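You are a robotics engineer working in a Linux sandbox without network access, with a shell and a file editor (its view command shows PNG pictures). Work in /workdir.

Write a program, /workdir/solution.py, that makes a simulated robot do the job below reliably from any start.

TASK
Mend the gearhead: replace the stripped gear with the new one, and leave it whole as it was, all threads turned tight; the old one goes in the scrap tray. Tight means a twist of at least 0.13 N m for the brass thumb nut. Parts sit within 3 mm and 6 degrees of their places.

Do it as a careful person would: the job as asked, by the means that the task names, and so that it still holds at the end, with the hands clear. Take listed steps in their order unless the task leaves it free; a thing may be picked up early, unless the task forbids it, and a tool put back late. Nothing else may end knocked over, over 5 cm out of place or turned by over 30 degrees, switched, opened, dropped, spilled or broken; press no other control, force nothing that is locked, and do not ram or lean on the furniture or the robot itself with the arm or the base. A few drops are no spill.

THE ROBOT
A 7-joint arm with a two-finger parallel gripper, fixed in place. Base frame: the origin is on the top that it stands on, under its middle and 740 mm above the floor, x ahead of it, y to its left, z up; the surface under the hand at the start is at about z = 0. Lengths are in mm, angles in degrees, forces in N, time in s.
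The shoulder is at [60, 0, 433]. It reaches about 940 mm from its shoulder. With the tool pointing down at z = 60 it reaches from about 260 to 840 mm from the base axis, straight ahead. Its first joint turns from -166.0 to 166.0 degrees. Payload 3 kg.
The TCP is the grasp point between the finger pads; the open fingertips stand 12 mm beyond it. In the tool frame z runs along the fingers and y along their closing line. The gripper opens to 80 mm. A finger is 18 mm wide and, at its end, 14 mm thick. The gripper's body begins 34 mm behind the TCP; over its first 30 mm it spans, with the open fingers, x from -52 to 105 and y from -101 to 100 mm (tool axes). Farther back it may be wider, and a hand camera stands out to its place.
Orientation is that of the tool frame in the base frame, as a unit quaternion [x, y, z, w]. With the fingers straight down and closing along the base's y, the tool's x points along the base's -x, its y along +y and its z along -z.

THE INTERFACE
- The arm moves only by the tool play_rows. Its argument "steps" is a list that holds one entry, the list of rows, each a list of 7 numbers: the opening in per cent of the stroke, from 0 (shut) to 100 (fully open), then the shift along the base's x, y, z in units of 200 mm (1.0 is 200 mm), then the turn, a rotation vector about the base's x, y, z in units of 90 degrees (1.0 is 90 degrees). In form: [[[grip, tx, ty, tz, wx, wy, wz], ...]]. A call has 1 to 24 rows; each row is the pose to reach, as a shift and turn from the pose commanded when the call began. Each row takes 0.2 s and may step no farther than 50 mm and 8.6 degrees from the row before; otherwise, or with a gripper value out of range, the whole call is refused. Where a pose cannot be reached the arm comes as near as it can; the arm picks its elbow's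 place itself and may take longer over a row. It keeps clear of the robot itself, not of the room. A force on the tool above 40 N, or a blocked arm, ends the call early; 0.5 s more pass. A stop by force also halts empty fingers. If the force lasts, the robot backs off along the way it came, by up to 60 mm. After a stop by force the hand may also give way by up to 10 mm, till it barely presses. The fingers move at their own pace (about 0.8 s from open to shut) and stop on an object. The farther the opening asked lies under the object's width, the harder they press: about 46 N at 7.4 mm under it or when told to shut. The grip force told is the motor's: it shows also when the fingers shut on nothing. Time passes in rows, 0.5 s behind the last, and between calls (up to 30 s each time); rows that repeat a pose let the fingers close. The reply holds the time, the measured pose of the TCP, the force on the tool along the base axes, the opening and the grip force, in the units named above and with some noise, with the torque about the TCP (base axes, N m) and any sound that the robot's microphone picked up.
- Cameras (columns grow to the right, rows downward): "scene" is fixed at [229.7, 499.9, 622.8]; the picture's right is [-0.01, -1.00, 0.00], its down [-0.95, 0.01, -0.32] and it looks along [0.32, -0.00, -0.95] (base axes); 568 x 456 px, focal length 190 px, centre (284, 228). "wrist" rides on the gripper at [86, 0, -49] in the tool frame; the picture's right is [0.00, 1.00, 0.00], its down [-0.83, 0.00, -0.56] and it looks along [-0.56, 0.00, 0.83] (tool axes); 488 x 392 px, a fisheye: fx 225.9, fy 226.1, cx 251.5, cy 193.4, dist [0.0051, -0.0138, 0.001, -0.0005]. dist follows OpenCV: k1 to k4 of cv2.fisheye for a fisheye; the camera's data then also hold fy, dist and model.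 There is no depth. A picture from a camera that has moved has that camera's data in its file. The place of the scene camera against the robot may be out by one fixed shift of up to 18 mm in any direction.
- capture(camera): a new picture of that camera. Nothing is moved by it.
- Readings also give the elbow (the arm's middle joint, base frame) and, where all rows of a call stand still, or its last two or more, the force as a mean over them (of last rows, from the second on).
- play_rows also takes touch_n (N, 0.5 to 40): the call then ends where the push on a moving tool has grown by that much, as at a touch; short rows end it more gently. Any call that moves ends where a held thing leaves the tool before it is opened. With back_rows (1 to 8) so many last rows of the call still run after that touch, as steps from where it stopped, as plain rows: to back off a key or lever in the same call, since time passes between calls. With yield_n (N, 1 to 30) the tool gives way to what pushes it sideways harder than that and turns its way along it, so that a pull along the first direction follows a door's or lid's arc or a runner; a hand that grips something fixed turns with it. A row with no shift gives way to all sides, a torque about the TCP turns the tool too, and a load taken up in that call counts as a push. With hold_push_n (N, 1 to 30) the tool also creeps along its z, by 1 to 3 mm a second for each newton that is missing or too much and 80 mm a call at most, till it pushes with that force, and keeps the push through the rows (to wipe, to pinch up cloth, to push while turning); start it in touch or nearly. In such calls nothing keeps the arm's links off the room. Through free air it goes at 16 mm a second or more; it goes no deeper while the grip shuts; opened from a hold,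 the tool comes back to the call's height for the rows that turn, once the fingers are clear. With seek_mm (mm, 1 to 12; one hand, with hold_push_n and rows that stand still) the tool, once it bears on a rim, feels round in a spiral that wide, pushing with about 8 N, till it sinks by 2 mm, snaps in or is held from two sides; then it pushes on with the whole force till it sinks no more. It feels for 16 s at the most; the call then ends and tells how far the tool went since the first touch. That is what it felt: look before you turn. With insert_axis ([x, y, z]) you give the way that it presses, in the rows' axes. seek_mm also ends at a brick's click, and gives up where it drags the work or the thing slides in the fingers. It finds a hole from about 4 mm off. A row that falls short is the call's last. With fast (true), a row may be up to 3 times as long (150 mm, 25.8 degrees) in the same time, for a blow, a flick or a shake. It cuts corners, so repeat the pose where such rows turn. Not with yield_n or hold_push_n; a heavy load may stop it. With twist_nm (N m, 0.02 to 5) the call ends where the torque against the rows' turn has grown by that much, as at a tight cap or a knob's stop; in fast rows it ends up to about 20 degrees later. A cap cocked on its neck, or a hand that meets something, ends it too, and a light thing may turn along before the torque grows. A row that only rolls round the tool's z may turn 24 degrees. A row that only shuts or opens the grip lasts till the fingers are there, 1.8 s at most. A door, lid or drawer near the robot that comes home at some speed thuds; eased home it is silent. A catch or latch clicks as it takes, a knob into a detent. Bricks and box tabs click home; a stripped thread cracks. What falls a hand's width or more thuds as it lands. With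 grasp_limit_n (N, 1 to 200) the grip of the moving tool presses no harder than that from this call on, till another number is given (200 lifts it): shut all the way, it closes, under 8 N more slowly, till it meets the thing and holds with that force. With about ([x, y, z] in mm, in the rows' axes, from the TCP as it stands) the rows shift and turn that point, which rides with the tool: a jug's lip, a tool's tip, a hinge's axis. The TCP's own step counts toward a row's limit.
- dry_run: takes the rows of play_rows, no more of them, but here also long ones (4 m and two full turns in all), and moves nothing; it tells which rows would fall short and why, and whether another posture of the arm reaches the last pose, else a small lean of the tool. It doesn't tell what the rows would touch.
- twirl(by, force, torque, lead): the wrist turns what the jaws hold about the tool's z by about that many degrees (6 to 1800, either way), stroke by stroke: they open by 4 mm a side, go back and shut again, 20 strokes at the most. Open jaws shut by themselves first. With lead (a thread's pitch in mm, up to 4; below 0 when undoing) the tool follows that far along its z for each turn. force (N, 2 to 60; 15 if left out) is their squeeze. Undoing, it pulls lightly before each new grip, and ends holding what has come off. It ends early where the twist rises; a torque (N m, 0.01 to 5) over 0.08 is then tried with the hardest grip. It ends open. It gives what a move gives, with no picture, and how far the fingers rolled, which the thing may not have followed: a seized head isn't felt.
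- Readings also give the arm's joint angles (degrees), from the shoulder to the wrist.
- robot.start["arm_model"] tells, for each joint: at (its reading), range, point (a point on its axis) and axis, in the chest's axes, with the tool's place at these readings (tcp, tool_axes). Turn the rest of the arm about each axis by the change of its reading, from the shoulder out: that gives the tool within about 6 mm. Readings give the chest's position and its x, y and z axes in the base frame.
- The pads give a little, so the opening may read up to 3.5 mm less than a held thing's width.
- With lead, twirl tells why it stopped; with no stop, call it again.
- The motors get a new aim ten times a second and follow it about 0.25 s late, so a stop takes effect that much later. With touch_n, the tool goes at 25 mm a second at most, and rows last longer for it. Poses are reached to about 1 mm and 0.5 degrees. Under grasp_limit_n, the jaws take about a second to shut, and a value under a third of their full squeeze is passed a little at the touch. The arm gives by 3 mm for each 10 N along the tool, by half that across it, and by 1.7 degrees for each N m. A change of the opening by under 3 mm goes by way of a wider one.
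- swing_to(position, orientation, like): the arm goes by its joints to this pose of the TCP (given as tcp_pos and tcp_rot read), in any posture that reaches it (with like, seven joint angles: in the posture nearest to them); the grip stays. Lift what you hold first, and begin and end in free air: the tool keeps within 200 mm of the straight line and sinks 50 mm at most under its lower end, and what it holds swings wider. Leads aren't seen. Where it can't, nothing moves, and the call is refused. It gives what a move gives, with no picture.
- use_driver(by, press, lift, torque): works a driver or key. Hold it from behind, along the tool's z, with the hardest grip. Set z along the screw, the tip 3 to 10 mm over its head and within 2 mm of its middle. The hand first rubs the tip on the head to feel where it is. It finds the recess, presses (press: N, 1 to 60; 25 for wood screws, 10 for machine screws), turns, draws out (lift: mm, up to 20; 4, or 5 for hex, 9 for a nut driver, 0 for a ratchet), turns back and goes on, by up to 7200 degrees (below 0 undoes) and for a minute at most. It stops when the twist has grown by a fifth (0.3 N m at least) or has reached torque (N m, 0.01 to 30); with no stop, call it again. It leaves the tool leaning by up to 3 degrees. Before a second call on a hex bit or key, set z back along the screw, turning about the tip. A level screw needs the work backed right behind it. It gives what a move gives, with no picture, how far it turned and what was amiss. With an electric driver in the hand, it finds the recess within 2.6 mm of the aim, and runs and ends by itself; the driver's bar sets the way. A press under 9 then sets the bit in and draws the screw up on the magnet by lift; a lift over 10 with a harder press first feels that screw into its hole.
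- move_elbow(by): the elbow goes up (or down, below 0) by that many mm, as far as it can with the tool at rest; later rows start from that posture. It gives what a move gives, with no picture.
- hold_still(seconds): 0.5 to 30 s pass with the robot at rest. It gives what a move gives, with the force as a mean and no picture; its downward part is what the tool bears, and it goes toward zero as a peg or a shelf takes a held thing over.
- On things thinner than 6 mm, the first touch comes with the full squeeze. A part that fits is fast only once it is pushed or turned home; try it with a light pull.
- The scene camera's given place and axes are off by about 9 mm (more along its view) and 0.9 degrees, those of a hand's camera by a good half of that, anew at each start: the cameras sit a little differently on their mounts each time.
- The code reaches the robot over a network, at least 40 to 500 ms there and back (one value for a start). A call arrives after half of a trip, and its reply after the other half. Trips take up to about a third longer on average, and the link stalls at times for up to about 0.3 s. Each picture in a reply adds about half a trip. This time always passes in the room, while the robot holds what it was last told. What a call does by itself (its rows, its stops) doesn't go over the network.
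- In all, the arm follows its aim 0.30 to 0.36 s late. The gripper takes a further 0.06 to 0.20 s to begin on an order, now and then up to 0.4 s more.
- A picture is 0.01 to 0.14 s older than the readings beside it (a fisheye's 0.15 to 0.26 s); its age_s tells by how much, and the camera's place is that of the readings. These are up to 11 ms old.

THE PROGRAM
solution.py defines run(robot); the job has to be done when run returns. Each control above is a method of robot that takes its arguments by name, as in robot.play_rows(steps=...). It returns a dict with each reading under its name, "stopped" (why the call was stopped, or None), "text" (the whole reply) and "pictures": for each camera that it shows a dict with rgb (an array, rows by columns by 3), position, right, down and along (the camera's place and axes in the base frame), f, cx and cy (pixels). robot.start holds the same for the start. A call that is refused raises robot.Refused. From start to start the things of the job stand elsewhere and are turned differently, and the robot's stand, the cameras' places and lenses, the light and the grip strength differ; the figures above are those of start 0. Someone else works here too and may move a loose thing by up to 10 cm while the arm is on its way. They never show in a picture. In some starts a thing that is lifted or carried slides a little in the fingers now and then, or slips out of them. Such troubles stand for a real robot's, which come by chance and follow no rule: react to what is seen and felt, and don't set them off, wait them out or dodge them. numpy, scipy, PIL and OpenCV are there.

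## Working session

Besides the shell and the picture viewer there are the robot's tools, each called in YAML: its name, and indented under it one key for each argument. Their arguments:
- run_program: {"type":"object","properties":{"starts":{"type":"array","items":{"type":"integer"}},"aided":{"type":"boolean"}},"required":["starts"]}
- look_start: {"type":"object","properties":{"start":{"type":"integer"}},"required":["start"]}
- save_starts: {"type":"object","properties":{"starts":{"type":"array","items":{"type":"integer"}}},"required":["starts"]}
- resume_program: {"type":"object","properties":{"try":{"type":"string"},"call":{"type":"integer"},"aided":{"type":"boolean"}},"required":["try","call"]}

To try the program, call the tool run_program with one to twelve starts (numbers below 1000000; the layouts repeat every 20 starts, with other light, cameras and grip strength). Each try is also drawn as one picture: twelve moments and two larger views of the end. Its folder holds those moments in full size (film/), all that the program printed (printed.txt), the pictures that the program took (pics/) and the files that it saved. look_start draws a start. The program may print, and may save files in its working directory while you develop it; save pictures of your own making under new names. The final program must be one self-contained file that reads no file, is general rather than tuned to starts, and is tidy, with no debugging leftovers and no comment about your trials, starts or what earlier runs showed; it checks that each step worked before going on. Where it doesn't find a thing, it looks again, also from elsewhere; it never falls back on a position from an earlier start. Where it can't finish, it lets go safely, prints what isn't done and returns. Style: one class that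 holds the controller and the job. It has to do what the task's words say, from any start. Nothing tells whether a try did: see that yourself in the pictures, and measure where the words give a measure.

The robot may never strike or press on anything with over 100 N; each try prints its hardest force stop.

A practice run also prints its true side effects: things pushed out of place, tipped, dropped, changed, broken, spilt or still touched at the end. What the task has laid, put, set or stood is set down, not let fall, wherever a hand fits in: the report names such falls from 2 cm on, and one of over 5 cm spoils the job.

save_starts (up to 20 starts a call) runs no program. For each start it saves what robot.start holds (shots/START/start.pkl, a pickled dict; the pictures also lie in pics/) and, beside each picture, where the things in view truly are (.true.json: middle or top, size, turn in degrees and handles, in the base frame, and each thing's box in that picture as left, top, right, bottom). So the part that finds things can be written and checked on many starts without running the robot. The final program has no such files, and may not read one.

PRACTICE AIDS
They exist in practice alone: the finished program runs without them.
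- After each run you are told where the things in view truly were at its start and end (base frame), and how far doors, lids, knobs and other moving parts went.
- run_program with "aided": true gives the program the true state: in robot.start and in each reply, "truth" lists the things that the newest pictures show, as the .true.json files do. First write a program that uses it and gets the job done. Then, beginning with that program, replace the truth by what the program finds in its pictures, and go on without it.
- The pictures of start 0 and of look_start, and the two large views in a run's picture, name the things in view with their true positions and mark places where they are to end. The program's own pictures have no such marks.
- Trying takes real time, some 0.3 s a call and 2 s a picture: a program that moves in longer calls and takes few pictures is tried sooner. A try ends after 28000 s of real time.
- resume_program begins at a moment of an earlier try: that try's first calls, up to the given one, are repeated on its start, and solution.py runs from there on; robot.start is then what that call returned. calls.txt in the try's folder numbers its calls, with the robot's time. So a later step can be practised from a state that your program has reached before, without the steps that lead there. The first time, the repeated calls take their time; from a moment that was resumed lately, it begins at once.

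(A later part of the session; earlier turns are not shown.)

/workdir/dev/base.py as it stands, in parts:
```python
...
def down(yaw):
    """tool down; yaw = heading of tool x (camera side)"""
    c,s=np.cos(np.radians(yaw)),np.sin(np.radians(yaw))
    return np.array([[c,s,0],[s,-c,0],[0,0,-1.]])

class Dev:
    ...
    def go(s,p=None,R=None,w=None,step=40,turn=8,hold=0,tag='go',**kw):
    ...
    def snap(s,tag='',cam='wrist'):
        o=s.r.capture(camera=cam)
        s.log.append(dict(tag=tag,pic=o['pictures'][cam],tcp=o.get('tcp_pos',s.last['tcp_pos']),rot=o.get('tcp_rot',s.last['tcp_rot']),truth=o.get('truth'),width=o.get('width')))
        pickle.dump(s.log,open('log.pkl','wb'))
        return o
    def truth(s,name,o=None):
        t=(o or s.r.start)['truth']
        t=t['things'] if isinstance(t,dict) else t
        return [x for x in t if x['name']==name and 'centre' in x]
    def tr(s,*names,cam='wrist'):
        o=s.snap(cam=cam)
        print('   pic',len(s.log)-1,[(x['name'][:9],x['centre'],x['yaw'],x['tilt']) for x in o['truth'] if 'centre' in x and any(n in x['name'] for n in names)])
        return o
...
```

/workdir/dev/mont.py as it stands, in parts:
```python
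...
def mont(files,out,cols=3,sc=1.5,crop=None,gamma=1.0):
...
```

```bash
cd /workdir; cat > dev/cam.py <<'EOF'
import numpy as np, cv2, pickle
from scipy.spatial.transform import Rotation as Rot
from scipy.optimize import least_squares
from scipy.ndimage import map_coordinates
class V:
    def __init__(s,pic,mount=np.zeros(6)):
        s.pic=pic; s.rgb=pic['rgb']; s.set(mount)
    def set(s,m):
        p=s.pic; A=np.array([p['right'],p['down'],p['along']]); u,_,v=np.linalg.svd(A); A=u@v
        s.c=np.array(p['position'])+m[:3]@A; s.A=Rot.from_rotvec(m[3:],degrees=True).as_matrix()@A
    def proj(s,P):
        p=s.pic; q=(np.asarray(P,float)-s.c)@s.A.T
        r=np.hypot(q[...,0],q[...,1])+1e-9
        if p.get('model')=='fisheye':
            t=np.arctan2(r,q[...,2]); k=p['dist']; t2=t*t
            g=t*(1+t2*(k[0]+t2*(k[1]+t2*(k[2]+t2*k[3]))))/r
        else: g=1/np.maximum(q[...,2],1e-3)
        return np.stack([p['cx']+p['f']*g*q[...,0],p['cy']+p.get('fy',p['f'])*g*q[...,1]],-1)
    def rect(s,o,ex,ey,nx,ny):
        u,v=np.meshgrid(np.arange(nx),np.arange(ny))
        uv=s.proj(np.array(o)+u[...,None]*np.array(ex)+v[...,None]*np.array(ey)).astype(np.float32)
        return cv2.remap(s.rgb,uv[...,0],uv[...,1],cv2.INTER_CUBIC)
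def G(p,c=(270,480),yaw=-90):
    a=np.radians(yaw); R=np.array([[np.cos(a),-np.sin(a),0],[np.sin(a),np.cos(a),0],[0,0,1]])
    return np.asarray(p,float)@R.T+[c[0],c[1],0]
def top(v,z,x0,x1,y0,y1,sc,c=(270,480),yaw=-90,grid=10):
    o=G([x0,y1,z],c,yaw); im=v.rect(o,(G([x0+1,y1,z],c,yaw)-o)/sc,(G([x0,y1-1,z],c,yaw)-o)/sc,int((x1-x0)*sc),int((y1-y0)*sc))[...,::-1].copy()
    im=(255*(im/255.)**0.75).astype(np.uint8)
    if grid:
      for x in range(int(np.ceil(x0/grid))*grid,x1,grid):
        for y in range(int(np.ceil(y0/grid))*grid,y1,grid):
            cv2.circle(im,(int((x-x0)*sc),int((y1-y)*sc)),2 if x and y else 3,(0,0,255) if x and y else (0,255,0),-1)
    return im
def seg(a,b,n):
    a,b=np.array(a,float),np.array(b,float); t=(np.arange(n)+.5)/n
    return a+t[:,None]*(b-a),np.tile((b-a)/np.linalg.norm(b-a),(n,1))
def rectangle(x0,x1,y0,y1,z,n):
    c=[(x0,y0,z),(x1,y0,z),(x1,y1,z),(x0,y1,z)]
    S=[seg(c[i],c[(i+1)%4],n) for i in range(4)]
    return np.vstack([s[0] for s in S]),np.vstack([s[1] for s in S])
def circ(x,y,z,r,n):
    a=np.arange(n)*2*np.pi/n
    return np.c_[x+r*np.cos(a),y+r*np.sin(a),z+0*a],np.c_[-np.sin(a),np.cos(a),0*a]
def measure(v,P,T,r):
    u=v.proj(P); t=v.proj(P+0.1*T)-u; t/=np.linalg.norm(t,axis=1)[:,None]; n=np.c_[-t[:,1],t[:,0]]
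    k=np.arange(-r-1,r+1.01,0.25); q=u[:,None]+k[None,:,None]*n[:,None]
    im=np.sqrt(v.rgb.astype(float))
    I=np.stack([sum(map_coordinates(im[...,c],[q[...,1]+d*t[:,1:2],q[...,0]+d*t[:,:1]],order=1) for d in(-1,0,1)) for c in range(3)],-1)
    g=np.linalg.norm(I[:,8:]-I[:,:-8],axis=2); k=k[4:-4]
    i=g.argmax(1); ok=(i>0)&(i<len(k)-1)&(g.max(1)>1.5)
    w=np.maximum(g-0.8*g.max(1)[:,None],0)*(np.abs(k[None]-k[i][:,None])<1.6)
    d=(w*k).sum(1)/(w.sum(1)+1e-9)
    return u+d[:,None]*n,n,ok
EOF
python3 - <<'EOF'
import sys; sys.path.insert(0,'dev')
from cam import *; from mont import mont
L=pickle.load(open('runs/003_start0/log.pkl','rb'))
mont([top(V(L[i]['pic']),141,-90,90,-60,60,4) for i in (1,2,3,4)],'z.png',2,1)
EOF
```

```text
(no output)
```

View /workdir/z.png

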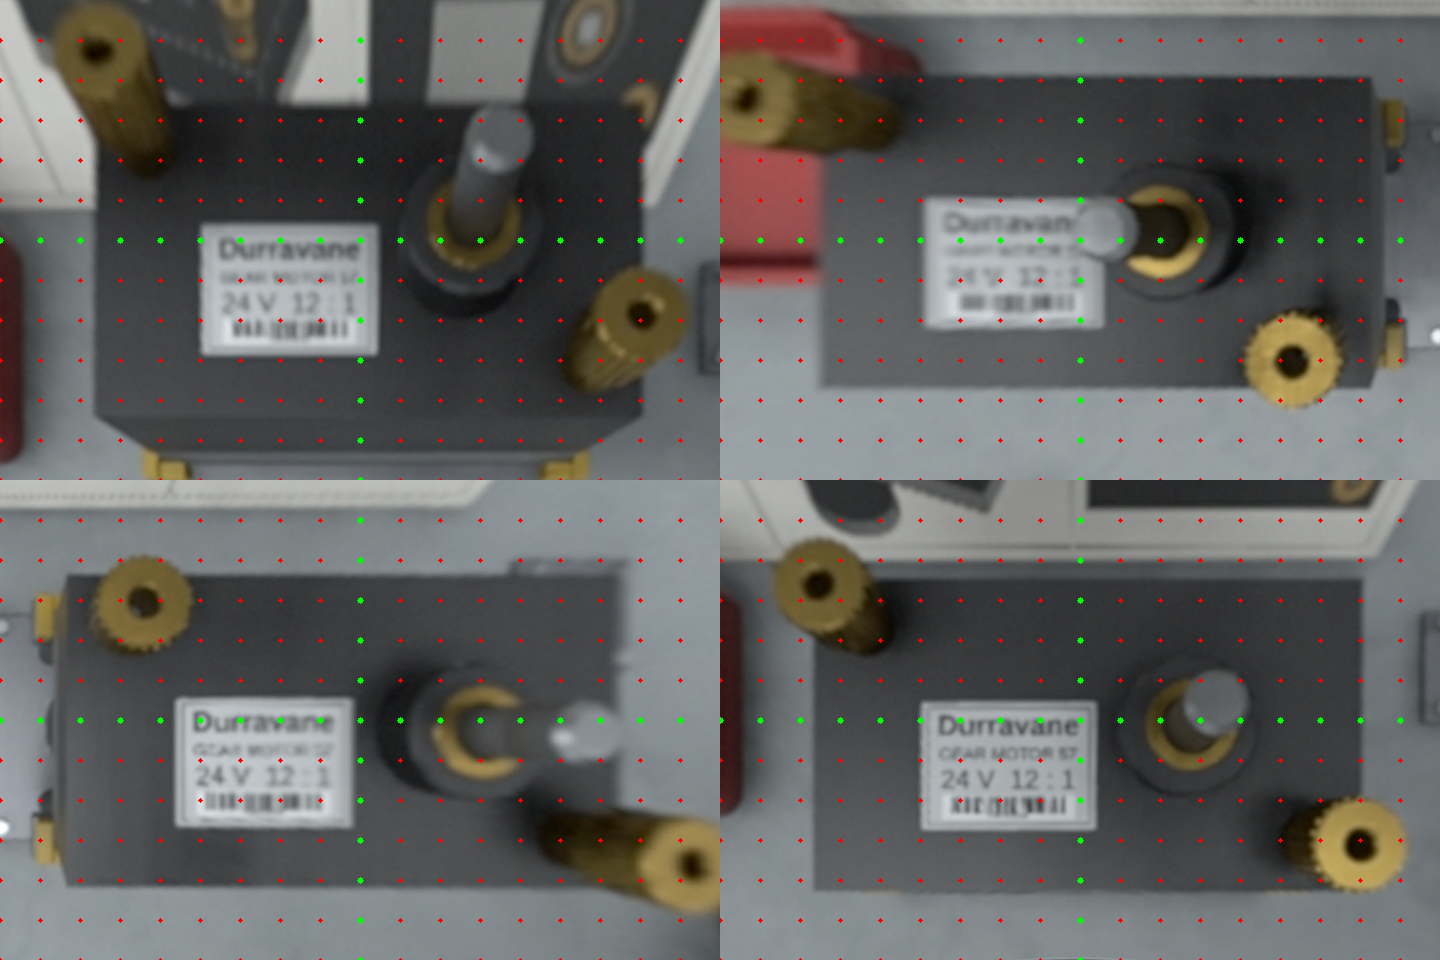

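```bash
cd /workdir; cat > dev/m1.py <<'EOF'
import sys; sys.path.insert(0,'dev')
from cam import *; from mont import mont
np.set_printoptions(precision=2,suppress=True)
L=pickle.load(open('runs/003_start0/log.pkl','rb'))
vs=[V(L[i]['pic']) for i in (0,1,2,3,4,7)]
def model(x):
    a=rectangle(-70,70,-40,40,141,24); b=rectangle(x[6],x[7],x[8],x[9],141+x[10],12)
    return G(np.vstack([a[0],b[0]])),G(np.vstack([a[1],b[1]]),(0,0))
x=np.r_[np.zeros(6),-42,2,-24,8,0.2]
for r in (9,7,5,3,2,2):
    P,T=model(x)
    for v in vs: v.set(x[:6])
    M=[measure(v,P,T,r) for v in vs]
    def res(x):
        P,T=model(x); o=[]
        for v,(u,n,ok) in zip(vs,M):
            v.set(x[:6]); o.append(((v.proj(P)-u)*n).sum(1)[ok])
        return np.concatenate(o)
    s=least_squares(res,x,loss='cauchy',f_scale=r/8); x=s.x; print(x,np.median(np.abs(s.fun)))
np.save('dev/mount0.npy',x[:6])
m=x[:6]
L2=pickle.load(open('runs/008_start0/log.pkl','rb'));L3=pickle.load(open('runs/006_start0/log.pkl','rb'))
mont([top(V(L[4]['pic'],m),154,-90,90,-60,60,4),top(V(L[2]['pic'],m),165,-90,90,-60,60,4),top(V(L[2]['pic'],m),176,-90,90,-60,60,4),
top(V(L2[4]['pic'],m),106,-90,90,-60,60,4),top(V(L3[23]['pic'],m),132,-90,90,-60,60,4),top(V(L3[23]['pic'],m),120,-90,90,-60,60,4)],'z.png',3,1)
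mont([top(V(L[0]['pic'],m),5,-350,350,-250,200,1.4,grid=50),top(V(L[9]['pic'],m),0,-350,350,-150,300,1.4,grid=50),top(V(L[6]['pic'],m),40,-350,-150,-50,130,4.9),top(V(L[11]['pic'],m),3,100,300,-30,110,4.9)],'z2.png',2,1)
EOF
python3 dev/m1.py
```

```text
[  1.77   5.08  -0.18  -0.43  -0.2    0.05 -42.65   2.24 -24.76   8.27
   1.21] 0.40268692255025174
[  1.87   5.1   -0.19  -0.38  -0.18   0.07 -42.62   2.26 -24.7    8.35
   1.4 ] 0.4118438512157673
[  1.88   5.21  -0.27  -0.42  -0.18   0.06 -42.65   2.24 -24.71   8.33
   1.42] 0.34941870283554577
[  1.9    5.27  -0.49  -0.42  -0.17   0.04 -42.72   2.23 -24.72   8.32
   1.51] 0.30563791718301014
[  1.74   5.29  -0.6   -0.4   -0.2    0.   -42.7    2.35 -24.81   8.43
   1.47] 0.25275759062308134
[  1.75   5.28  -0.61  -0.4   -0.19  -0.   -42.7    2.35 -24.8    8.43
   1.47] 0.2548659045552776
```

View /workdir/z.png

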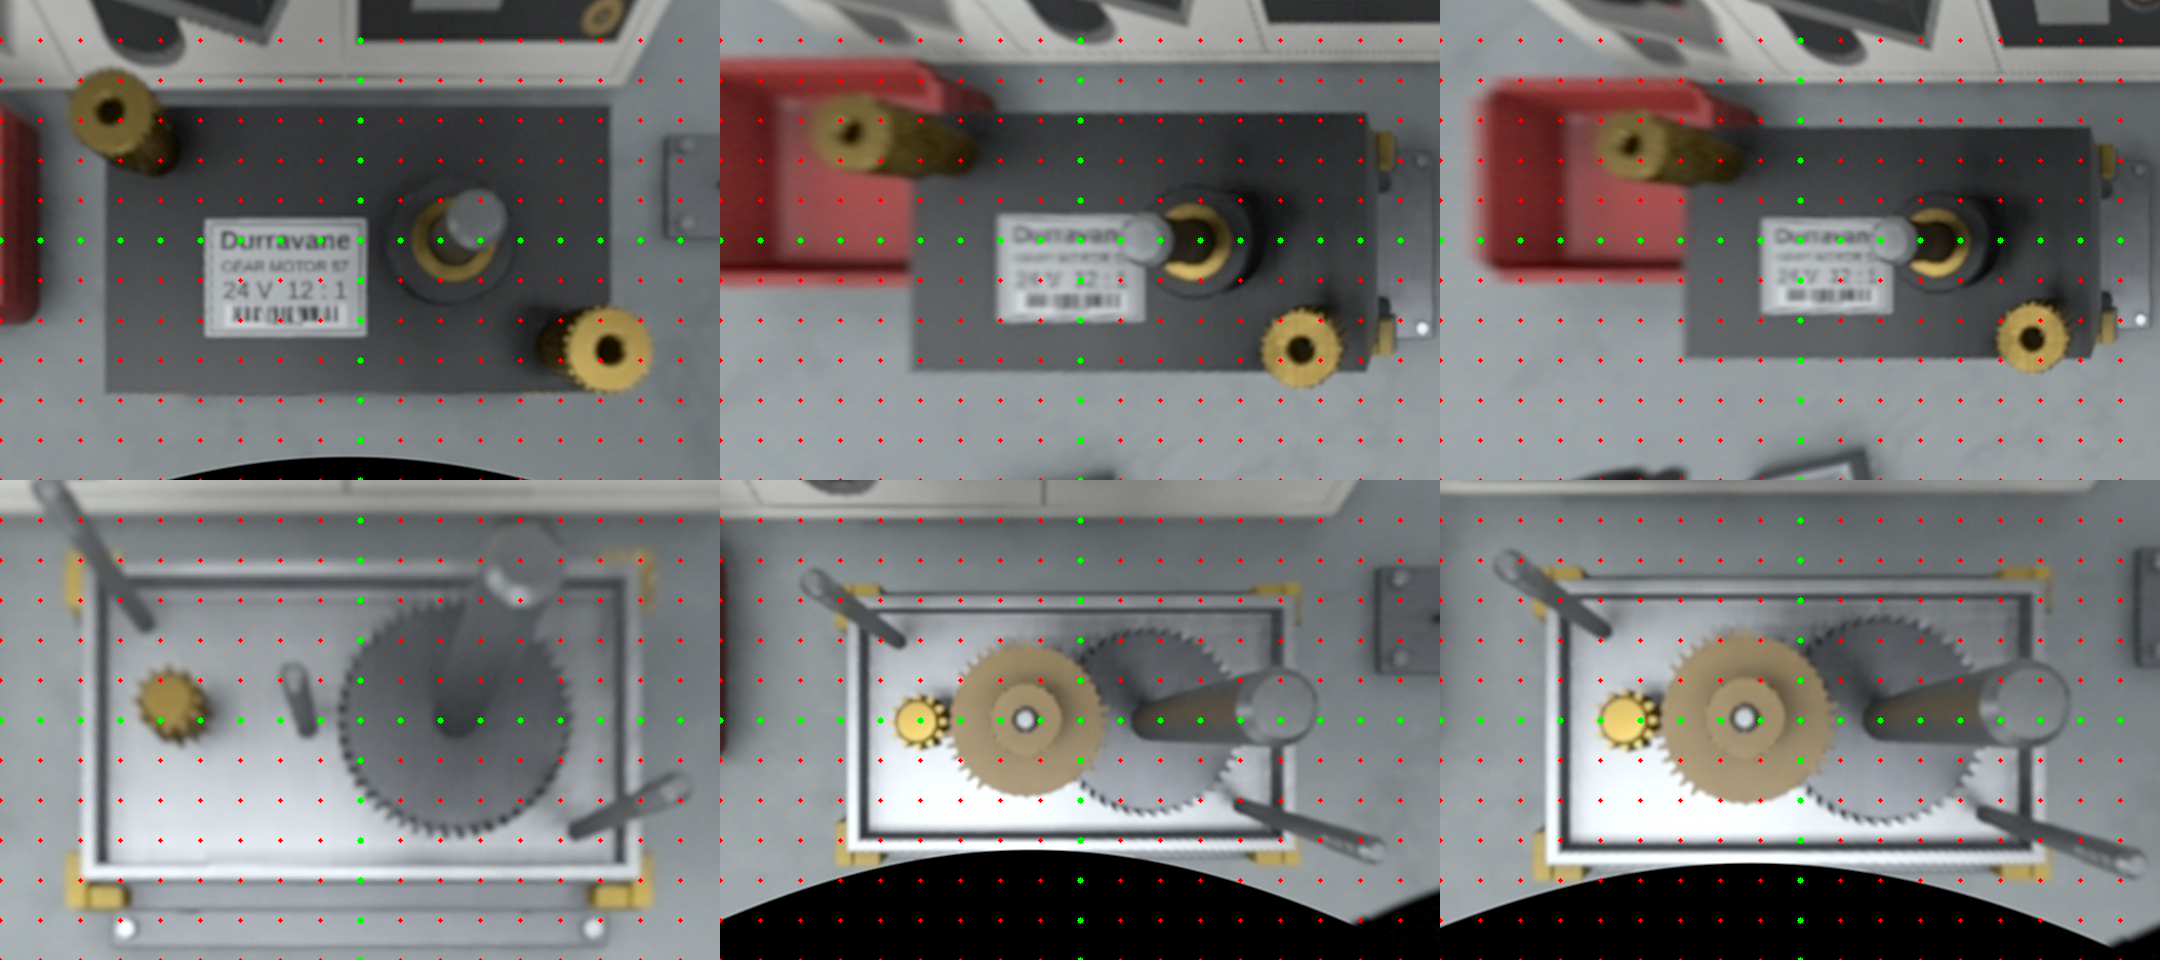

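View /workdir/z2.png

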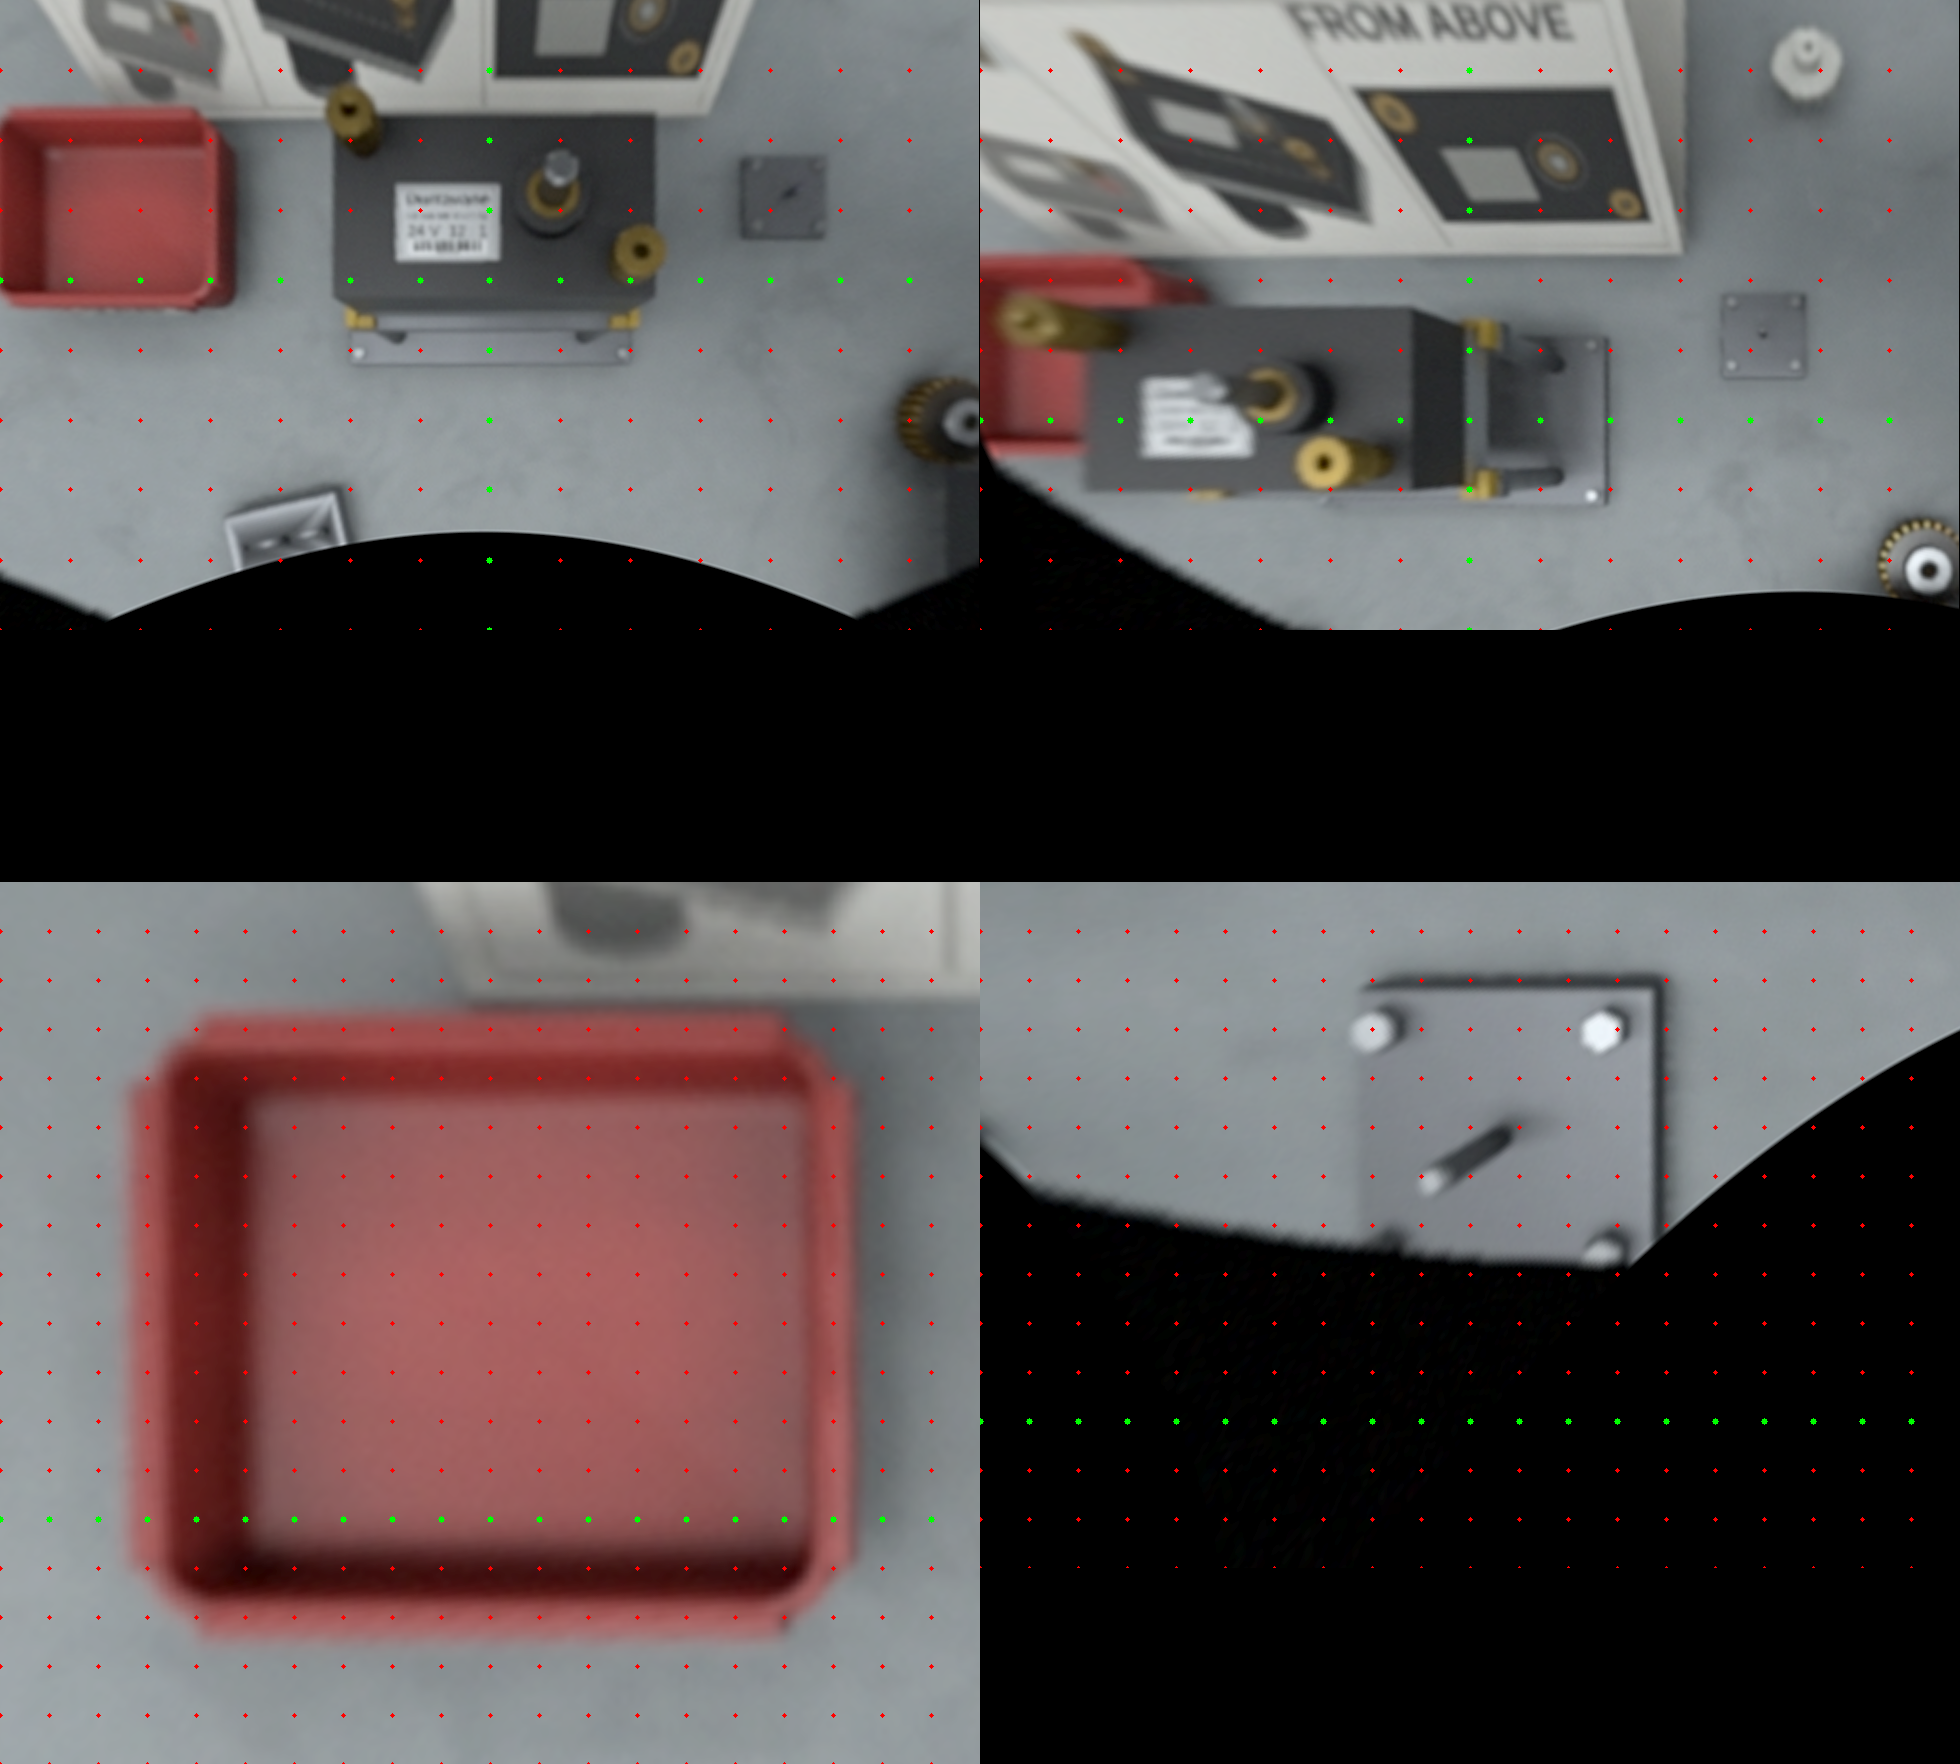

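```bash
cd /workdir; sed -i 's/def measure(v,P,T,r):/def measure(v,P,T,r,gam=1.0):/; s/im=np.sqrt(v.rgb.astype(float))/im=(v.rgb\/255.)**gam*16/' dev/cam.py; cat > dev/m2.py <<'EOF'
import sys; sys.path.insert(0,'dev')
from cam import *; from mont import mont
np.set_printoptions(precision=2,suppress=True,linewidth=200)
L=pickle.load(open('runs/003_start0/log.pkl','rb'))
vs=[V(L[i]['pic']) for i in (0,1,2,3,4,7)]
def model(x):
    a=rectangle(-70-x[11],70+x[11],-40-x[11],40+x[11],141,24); b=rectangle(x[6],x[7],x[8],x[9],141+x[10],12)
    return G(np.vstack([a[0],b[0]])),G(np.vstack([a[1],b[1]]),(0,0))
for gam in (1,1.5,2.2):
  x=np.r_[np.load('dev/mount0.npy'),-42,2,-24,8,0.2,0]
  for r in (3,2,2):
    P,T=model(x)
    for v in vs: v.set(x[:6])
    M=[measure(v,P,T,r,gam) for v in vs]
    def res(x):
        P,T=model(x); o=[]
        for v,(u,n,ok) in zip(vs,M):
            v.set(x[:6]); o.append(((v.proj(P)-u)*n).sum(1)[ok])
        return np.concatenate(o)
    s=least_squares(res,x,loss='cauchy',f_scale=r/8); x=s.x
  print(gam,x,np.median(np.abs(s.fun)),len(s.fun))
  if gam==1.5: m=x[:6]
np.save('dev/mount0.npy',m)
vs=[V(L[i]['pic'],m) for i in (0,6,7,8,9,10)]
def model(x):
    c=[(x[0],x[2],x[3]),(x[1],x[2],x[3]),(x[1],x[4],x[5]),(x[0],x[4],x[5])]
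    S=[seg(c[i],c[(i+1)%4],30) for i in range(4)]
    return G(np.vstack([s[0] for s in S])),G(np.vstack([s[1] for s in S]),(0,0))
for yt in (215,240,270,300):
  x=np.array([-266,154,118,0,yt,265.])
  for r in (12,12,8,5,3,2):
    P,T=model(x); M=[measure(v,P,T,r) for v in vs]
    s=least_squares(lambda x:np.concatenate([((v.proj(model(x)[0])-u)*n).sum(1)[ok] for v,(u,n,ok) in zip(vs,M)]),x,loss='cauchy',f_scale=r/8); x=s.x
  print(x,np.median(np.abs(s.fun)),len(s.fun))
EOF
python3 dev/m2.py
cat > dev/e8.py <<'EOF'
def run(robot):
    d=Dev(robot)
    d.log+= [dict(tag='start',pic=robot.start['pictures'][c],truth=robot.start['truth']) for c in('scene','wrist')]
    c=d.truth('gearhead cover')[0]['centre'][:2]; az=np.degrees(np.arctan2(c[1],c[0]))
    d.go([*d.p[:2],max(d.p[2],340)])
    for z,yaws in ((340,(120,230,340)),(225,(340,230,120))):
        for y in yaws:
            d.go([*c,z],down(az+y),hold=2,step=48); d.tr('new','tray')
    d.snap(cam='scene')
    d.go([*c,310])
    g=np.array(d.truth('new gear',d.snap() if 0 else None)[0]['centre'][:2]); az=np.degrees(np.arctan2(g[1],g[0]))
    d.go([*g,310],down(az+180),hold=2); d.tr('new','tray')
    print(d.last['joint angles'])
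EOF
cat dev/base.py dev/e8.py > solution.py
```

```text
1 [  1.35   5.08  -0.1   -0.39  -0.28  -0.01 -42.43   2.36 -24.39   8.5    0.77  -0.07] 0.1891326866423792 748
1.5 [  1.79   5.22   0.43  -0.53  -0.2    0.07 -42.35   1.97 -24.47   7.94   0.82  -0.11] 0.23826173778174764 694
2.2 [  1.42   4.95   0.73  -0.5   -0.28   0.04 -42.13   2.03 -24.06   8.02   0.1   -0.13] 0.1925235551035186 651
[-267.38  153.67  115.83    5.08  251.97  238.99] 0.24636633044936565 523
[-267.55  153.71  115.87    4.89  267.12  265.18] 0.22788340887579606 546
[-267.55  153.71  115.87    4.89  267.12  265.18] 0.22788411581167914 546
[-267.55  153.71  115.87    4.89  267.12  265.18] 0.22788361035977434 546
```

run_program:
  starts: [1,2,3,4,5,26,7,8,9,10,11,12]
  aided: true

```text
start 1: the program ran to its end; ended at 28 s after 17 calls; force stops 0; side effects: none; picture: runs/010_start1/film.png
truly, at the start (base frame, mm): steel output gear middle [270.0, 407.0, 134.0], turned -90.0 degrees; new gear middle [378.0, 393.0, 17.0], turned 160.0 degrees; gearhead cover middle [270.0, 430.0, 130.0], turned -90.0 degrees; brass thumb nut middle [297.0, 486.0, 153.0], turned -90.0 degrees; brass thumb nut middle [243.0, 374.0, 153.0], turned -90.0 degrees; scrap tray top [310.0, 680.0, 4.0], turned -90.0 degrees
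truly, at the end (base frame, mm): steel output gear middle [270.0, 407.0, 134.0], turned -90.0 degrees; new gear middle [378.0, 393.0, 17.0], turned 160.0 degrees; gearhead cover middle [270.0, 430.0, 130.0], turned -90.0 degrees; brass thumb nut middle [297.0, 486.0, 153.0], turned -90.0 degrees; brass thumb nut middle [243.0, 374.0, 153.0], turned -90.0 degrees; scrap tray top [310.0, 680.0, 4.0], turned -90.0 degrees; leaflet middle [527.0, 412.0, 133.0], turned -90.0 degrees; gearhead case middle [270.0, 430.0, 83.0], turned -90.0 degrees; scrap tray middle [310.0, 680.0, 20.0], turned -90.0 degrees
go t 1.0 rt 1 [-84.0, 403.2, 416.7] yaw 180.0 lean 0.0 0.0 F [0.06, -0.11, 0.22] T [0.01, -0.02, 0.03] w 80.3 0.1 j3,7 17.0 104.1  
go t 3.8 rt 3 [269.4, 429.3, 339.0] yaw 178.2 lean 0.2 -0.2 F [1.02, 0.2, 0.15] T [0.01, -0.01, -0.03] w 80.3 0.0 j3,7 -7.1 66.8  
   pic 2 [('new gear', [378.0, 393.0, 17.0], 160.0, 0), ('scrap tra', [310.0, 680.0, 20.0], -90.0, 0)]
go t 8.0 rt 8 [269.4, 430.1, 339.8] yaw -72.3 lean 0.0 -0.0 F [0.05, 0.16, 0.12] T [0.03, 0.02, -0.01] w 80.3 0.1 j3,7 -8.2 -43.1  
   pic 3 [('new gear', [378.0, 393.0, 17.0], 160.0, 0), ('scrap tra', [310.0, 680.0, 20.0], -90.0, 0)]
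go t 12.3 rt 12 [269.4, 430.1, 339.8] yaw 37.8 lean 0.0 0.0 F [-0.4, 0.24, 0.31] T [0.01, 0.01, 0.0] w 80.3 0.0 j3,7 -19.0 -152.2  
   pic 4 [('new gear', [378.0, 393.0, 17.0], 160.0, 0), ('scrap tra', [310.0, 680.0, 20.0], -90.0, 0)]
go t 14.4 rt 16 [266.2, 429.3, 222.8] yaw 37.8 lean 0.0 0.0 F [0.49, 0.24, -0.38] T [0.0, 0.0, 0.0] w 80.3 0.0 j3,7 -16.0 -157.8  
   pic 5 [('new gear', [378.0, 393.0, 17.0], 160.0, 0), ('scrap tra', [310.0, 680.0, 20.0], -90.0, 0)]
go t 18.7 rt 20 [269.9, 429.8, 224.6] yaw -71.9 lean -0.0 0.2 F [-0.01, 0.22, -0.18] T [-0.02, 0.0, 0.0] w 80.3 0.1 j3,7 -31.3 -53.3  
   pic 6 [('new gear', [378.0, 393.0, 17.0], 160.0, 0), ('scrap tra', [310.0, 680.0, 20.0], -90.0, 0)]
go t 23.0 rt 24 [270.0, 430.0, 225.2] yaw 177.9 lean 0.2 0.1 F [0.08, 0.25, -0.24] T [-0.03, 0.0, -0.01] w 80.3 0.0 j3,7 -48.3 50.1  
   pic 7 [('new gear', [378.0, 393.0, 17.0], 160.0, 0), ('scrap tra', [310.0, 680.0, 20.0], -90.0, 0)]
go t 25.0 rt 30 [270.5, 430.9, 310.1] yaw 177.9 lean 0.2 0.1 F [0.7, -0.5, -0.5] T [0.0, 0.03, 0.03] w 80.3 0.0 j3,7 -57.1 68.4  
go t 27.7 rt 31 [377.6, 393.6, 309.5] yaw -133.8 lean -0.1 0.2 F [0.2, -0.15, -0.15] T [-0.03, 0.03, -0.01] w 80.3 0.0 j3,7 -63.4 -1.2  
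   pic 9 [('new gear', [378.0, 393.0, 17.0], 160.0, 0), ('scrap tra', [310.0, 680.0, 20.0], -90.0, 0)]
[114.4, 6.2, -63.4, 134.8, 8.5, 42.7, -1.2]

start 2: the program ran to its end; ended at 31 s after 17 calls; force stops 0; side effects: none; picture: runs/010_start2/film.png
truly, at the start (base frame, mm): steel output gear middle [357.0, -270.0, 134.0], turned -180.0 degrees; new gear middle [320.0, -124.0, 17.0], turned 149.0 degrees; gearhead cover middle [380.0, -270.0, 130.0], turned 180.0 degrees; brass thumb nut middle [436.0, -297.0, 153.0], turned -180.0 degrees; brass thumb nut middle [324.0, -243.0, 153.0], turned -180.0 degrees; scrap tray top [630.0, -310.0, 4.0], turned 180.0 degrees; gearhead case middle [380.0, -270.0, 83.0], turned -180.0 degrees; leaflet middle [499.0, -506.0, 133.0], turned -174.0 degrees
truly, at the end (base frame, mm): steel output gear middle [357.0, -270.0, 134.0], turned -180.0 degrees; new gear middle [320.0, -124.0, 17.0], turned 149.0 degrees; gearhead cover middle [380.0, -270.0, 130.0], turned 180.0 degrees; brass thumb nut middle [436.0, -297.0, 153.0], turned -180.0 degrees; brass thumb nut middle [324.0, -243.0, 153.0], turned -180.0 degrees; scrap tray top [630.0, -310.0, 4.0], turned 180.0 degrees; gearhead case middle [380.0, -270.0, 83.0], turned -180.0 degrees; mounting block middle [520.0, -90.0, 10.0], turned -167.0 degrees; dirty worm wheel middle [60.0, -170.0, 14.0], turned -167.0 degrees
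go t 1.0 rt 1 [292.8, -315.1, 371.3] yaw 180.0 lean 0.0 0.0 F [0.01, 0.02, -0.17] T [-0.01, -0.03, 0.0] w 80.1 0.0 j3,7 -0.1 -53.5  
go t 4.7 rt 3 [380.2, -270.4, 339.9] yaw 84.4 lean 0.1 0.2 F [0.17, -0.17, 0.07] T [-0.01, 0.03, 0.01] w 80.1 0.0 j3,7 22.9 48.8  
   pic 2 [('new gear', [320.0, -124.0, 17.0], 149.0, 0), ('scrap tra', [630.0, -310.0, 20.0], 180.0, 0)]
go t 9.1 rt 8 [380.9, -269.5, 339.2] yaw -165.6 lean 0.1 0.2 F [-0.27, 0.07, 0.23] T [0.0, 0.0, 0.01] w 80.1 0.0 j3,7 6.1 -56.2  
   pic 3 [('new gear', [320.0, -124.0, 17.0], 149.0, 0), ('scrap tra', [630.0, -310.0, 20.0], 180.0, 0)]
go t 13.6 rt 15 [380.2, -270.1, 340.0] yaw -55.4 lean -0.2 -0.1 F [-0.07, -0.19, 0.08] T [0.01, 0.0, 0.02] w 80.1 0.1 j3,7 -6.9 -162.7  
   pic 4 [('new gear', [320.0, -124.0, 17.0], 149.0, 0), ('scrap tra', [630.0, -310.0, 20.0], 180.0, 0)]
go t 15.9 rt 18 [381.1, -271.7, 223.8] yaw -55.4 lean -0.2 -0.1 F [0.09, -0.23, -0.61] T [-0.03, -0.01, 0.01] w 80.1 0.1 j3,7 -8.2 -165.0  
   pic 5 [('new gear', [320.0, -124.0, 17.0], 149.0, 0), ('scrap tra', [630.0, -310.0, 20.0], 180.0, 0)]
go t 20.4 rt 23 [380.4, -270.4, 225.3] yaw -165.5 lean -0.1 0.1 F [0.5, 0.03, 0.15] T [0.0, 0.0, 0.02] w 80.1 0.0 j3,7 -12.6 -55.4  
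   pic 6 [('new gear', [320.0, -124.0, 17.0], 149.0, 0), ('scrap tra', [630.0, -310.0, 20.0], 180.0, 0)]
go t 24.8 rt 27 [380.1, -269.8, 224.6] yaw 84.8 lean -0.1 -0.1 F [-0.17, -0.11, -0.38] T [-0.01, -0.02, 0.05] w 80.1 0.0 j3,7 -16.8 54.2  
   pic 7 [('new gear', [320.0, -124.0, 17.0], 149.0, 0), ('scrap tra', [630.0, -310.0, 20.0], 180.0, 0)]
go t 27.1 rt 32 [379.0, -271.3, 309.5] yaw 84.9 lean -0.1 -0.1 F [-0.7, -0.6, 0.5] T [-0.01, -0.01, -0.03] w 80.1 0.0 j3,7 -12.3 57.7  
go t 30.4 rt 35 [320.6, -125.3, 309.7] yaw 158.8 lean 0.0 0.0 F [0.11, 0.31, -0.09] T [0.0, 0.02, 0.01] w 80.1 0.1 j3,7 -14.5 4.4  
   pic 9 [('new gear', [320.0, -124.0, 17.0], 149.0, 0)]
[-14.3, -38.1, -14.5, 172.8, -12.6, 45.1, 4.4]

start 3: the program ran to its end; ended at 25 s after 17 calls; force stops 0; side effects: none; picture: runs/010_start3/film.png
truly, at the start (base frame, mm): steel output gear middle [493.0, 220.0, 134.0], turned 0.0 degrees; new gear middle [689.0, 122.0, 17.0], turned 161.0 degrees; gearhead cover middle [470.0, 220.0, 130.0], turned 0.0 degrees; brass thumb nut middle [414.0, 247.0, 153.0], turned 0.0 degrees; brass thumb nut middle [526.0, 193.0, 153.0], turned 0.0 degrees; scrap tray top [220.0, 260.0, 4.0], turned 0.0 degrees; gearhead case middle [470.0, 220.0, 83.0], turned 0.0 degrees; leaflet middle [535.0, 469.0, 133.0], turned 2.0 degrees; scrap tray middle [220.0, 260.0, 20.0], turned 0.0 degrees
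truly, at the end (base frame, mm): steel output gear middle [493.0, 220.0, 134.0], turned 0.0 degrees; new gear middle [689.0, 122.0, 17.0], turned 161.0 degrees; gearhead cover middle [470.0, 220.0, 130.0], turned 0.0 degrees; brass thumb nut middle [414.0, 247.0, 153.0], turned 0.0 degrees; brass thumb nut middle [526.0, 193.0, 153.0], turned 0.0 degrees; scrap tray top [220.0, 260.0, 4.0], turned 0.0 degrees; dirty worm wheel middle [790.0, 120.0, 14.0], turned 13.0 degrees; gearhead case middle [470.0, 220.0, 83.0], turned 0.0 degrees; leaflet middle [535.0, 469.0, 133.0], turned 2.0 degrees
go t 0.9 rt 1 [410.0, 259.4, 402.0] yaw 180.0 lean 0.0 0.0 F [-0.15, -0.04, 0.04] T [-0.05, 0.0, -0.04] w 80.2 0.1 j3,7 -12.1 40.0  
go t 3.1 rt 2 [469.9, 219.7, 340.3] yaw 145.0 lean 0.0 0.0 F [0.37, -0.1, -0.17] T [-0.03, -0.01, 0.0] w 80.2 0.0 j3,7 -13.4 64.9  
   pic 2 [('new gear', [689.0, 122.0, 17.0], 161.0, 0), ('scrap tra', [220.0, 260.0, 20.0], 0.0, 0)]
go t 7.1 rt 7 [470.1, 219.5, 339.4] yaw -105.2 lean -0.3 -0.0 F [-0.32, -0.16, 0.01] T [0.01, 0.02, 0.01] w 80.2 0.1 j3,7 -17.8 -44.5  
   pic 3 [('new gear', [689.0, 122.0, 17.0], 161.0, 0), ('scrap tra', [220.0, 260.0, 20.0], 0.0, 0)]
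go t 11.1 rt 12 [470.0, 219.7, 339.8] yaw 5.0 lean -0.0 0.1 F [0.12, 0.18, 0.3] T [-0.02, 0.0, 0.05] w 80.2 0.0 j3,7 -27.4 -153.3  
   pic 4 [('new gear', [689.0, 122.0, 17.0], 161.0, 0), ('scrap tra', [220.0, 260.0, 20.0], 0.0, 0)]
go t 12.9 rt 16 [469.1, 219.7, 225.1] yaw 5.0 lean -0.0 0.1 F [0.24, 0.04, -0.56] T [0.01, -0.03, -0.03] w 80.2 0.1 j3,7 -25.1 -162.7  
   pic 5 [('new gear', [689.0, 122.0, 17.0], 161.0, 0), ('scrap tra', [220.0, 260.0, 20.0], 0.0, 0)]
go t 16.9 rt 21 [470.0, 219.4, 224.5] yaw -104.8 lean 0.1 0.1 F [-0.2, -0.03, -0.3] T [-0.03, 0.01, 0.0] w 80.2 0.0 j3,7 -41.9 -58.5  
   pic 6 [('new gear', [689.0, 122.0, 17.0], 161.0, 0), ('scrap tra', [220.0, 260.0, 20.0], 0.0, 0)]
go t 21.0 rt 25 [469.7, 220.2, 224.7] yaw 145.2 lean 0.2 -0.1 F [0.4, -0.04, -0.07] T [-0.01, 0.01, 0.0] w 80.2 0.1 j3,7 -60.9 40.8  
   pic 7 [('new gear', [689.0, 122.0, 17.0], 161.0, 0), ('scrap tra', [220.0, 260.0, 20.0], 0.0, 0)]
go t 22.5 rt 29 [469.1, 219.1, 310.5] yaw 145.2 lean 0.2 -0.1 F [-0.4, 0.3, 0.2] T [-0.04, 0.0, -0.01] w 80.2 0.0 j3,7 -104.1 48.2  
go t 25.1 rt 31 [688.3, 121.1, 309.7] yaw -169.9 lean 0.1 -0.1 F [1.07, -0.09, 0.23] T [-0.02, 0.01, 0.01] w 80.2 0.1 j3,7 -122.7 23.5  
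   pic 9 [('new gear', [689.0, 122.0, 17.0], 161.0, 0)]
[141.8, -38.0, -122.7, 103.5, -37.2, 59.4, 23.5]

start 4: the program ran to its end; ended at 26 s after 17 calls; force stops 0; side effects: none; picture: runs/010_start4/film.png
truly, at the start (base frame, mm): steel output gear middle [320.0, 407.0, 134.0], turned -90.0 degrees; new gear middle [267.0, 262.0, 17.0], turned 131.0 degrees; gearhead cover middle [320.0, 430.0, 130.0], turned -90.0 degrees; brass thumb nut middle [347.0, 486.0, 153.0], turned -90.0 degrees; brass thumb nut middle [293.0, 374.0, 153.0], turned -90.0 degrees; scrap tray top [360.0, 680.0, 4.0], turned -90.0 degrees; leaflet middle [537.0, 348.0, 133.0], turned -93.0 degrees; dirty worm wheel middle [220.0, 110.0, 14.0], turned -77.0 degrees; gearhead case middle [320.0, 430.0, 83.0], turned -90.0 degrees
truly, at the end (base frame, mm): steel output gear middle [320.0, 407.0, 134.0], turned -90.0 degrees; new gear middle [267.0, 262.0, 17.0], turned 131.0 degrees; gearhead cover middle [320.0, 430.0, 130.0], turned -90.0 degrees; brass thumb nut middle [347.0, 486.0, 153.0], turned -90.0 degrees; brass thumb nut middle [293.0, 374.0, 153.0], turned -90.0 degrees; scrap tray top [360.0, 680.0, 4.0], turned -90.0 degrees; gearhead case middle [320.0, 430.0, 83.0], turned -90.0 degrees; dirty worm wheel middle [220.0, 110.0, 14.0], turned -77.0 degrees; leaflet middle [537.0, 348.0, 133.0], turned -93.0 degrees; mounting block middle [140.0, 570.0, 10.0], turned -77.0 degrees
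go t 1.0 rt 1 [494.3, 155.4, 340.1] yaw 180.0 lean 0.0 0.0 F [0.6, 0.4, -0.3] T [0.01, 0.05, -0.01] w 80.3 0.1 j3,7 2.6 19.3  
go t 3.5 rt 3 [321.6, 429.5, 340.2] yaw 173.5 lean -0.0 -0.2 F [-0.52, 0.97, 0.03] T [-0.05, 0.05, 0.0] w 80.3 0.1 j3,7 25.8 65.0  
   pic 2 [('new gear', [267.0, 262.0, 17.0], 131.0, 0), ('scrap tra', [360.0, 680.0, 20.0], -90.0, 0)]
go t 7.6 rt 7 [320.0, 430.2, 339.7] yaw -76.6 lean -0.1 -0.1 F [-0.13, -0.25, 0.1] T [0.01, -0.02, -0.01] w 80.3 0.2 j3,7 25.3 -44.7  
   pic 3 [('new gear', [267.0, 262.0, 17.0], 131.0, 0), ('scrap tra', [360.0, 680.0, 20.0], -90.0, 0)]
go t 11.6 rt 14 [319.0, 430.7, 339.5] yaw 33.5 lean 0.2 0.1 F [-0.07, -0.03, -0.19] T [0.01, 0.02, 0.01] w 80.3 0.0 j3,7 24.8 -154.7  
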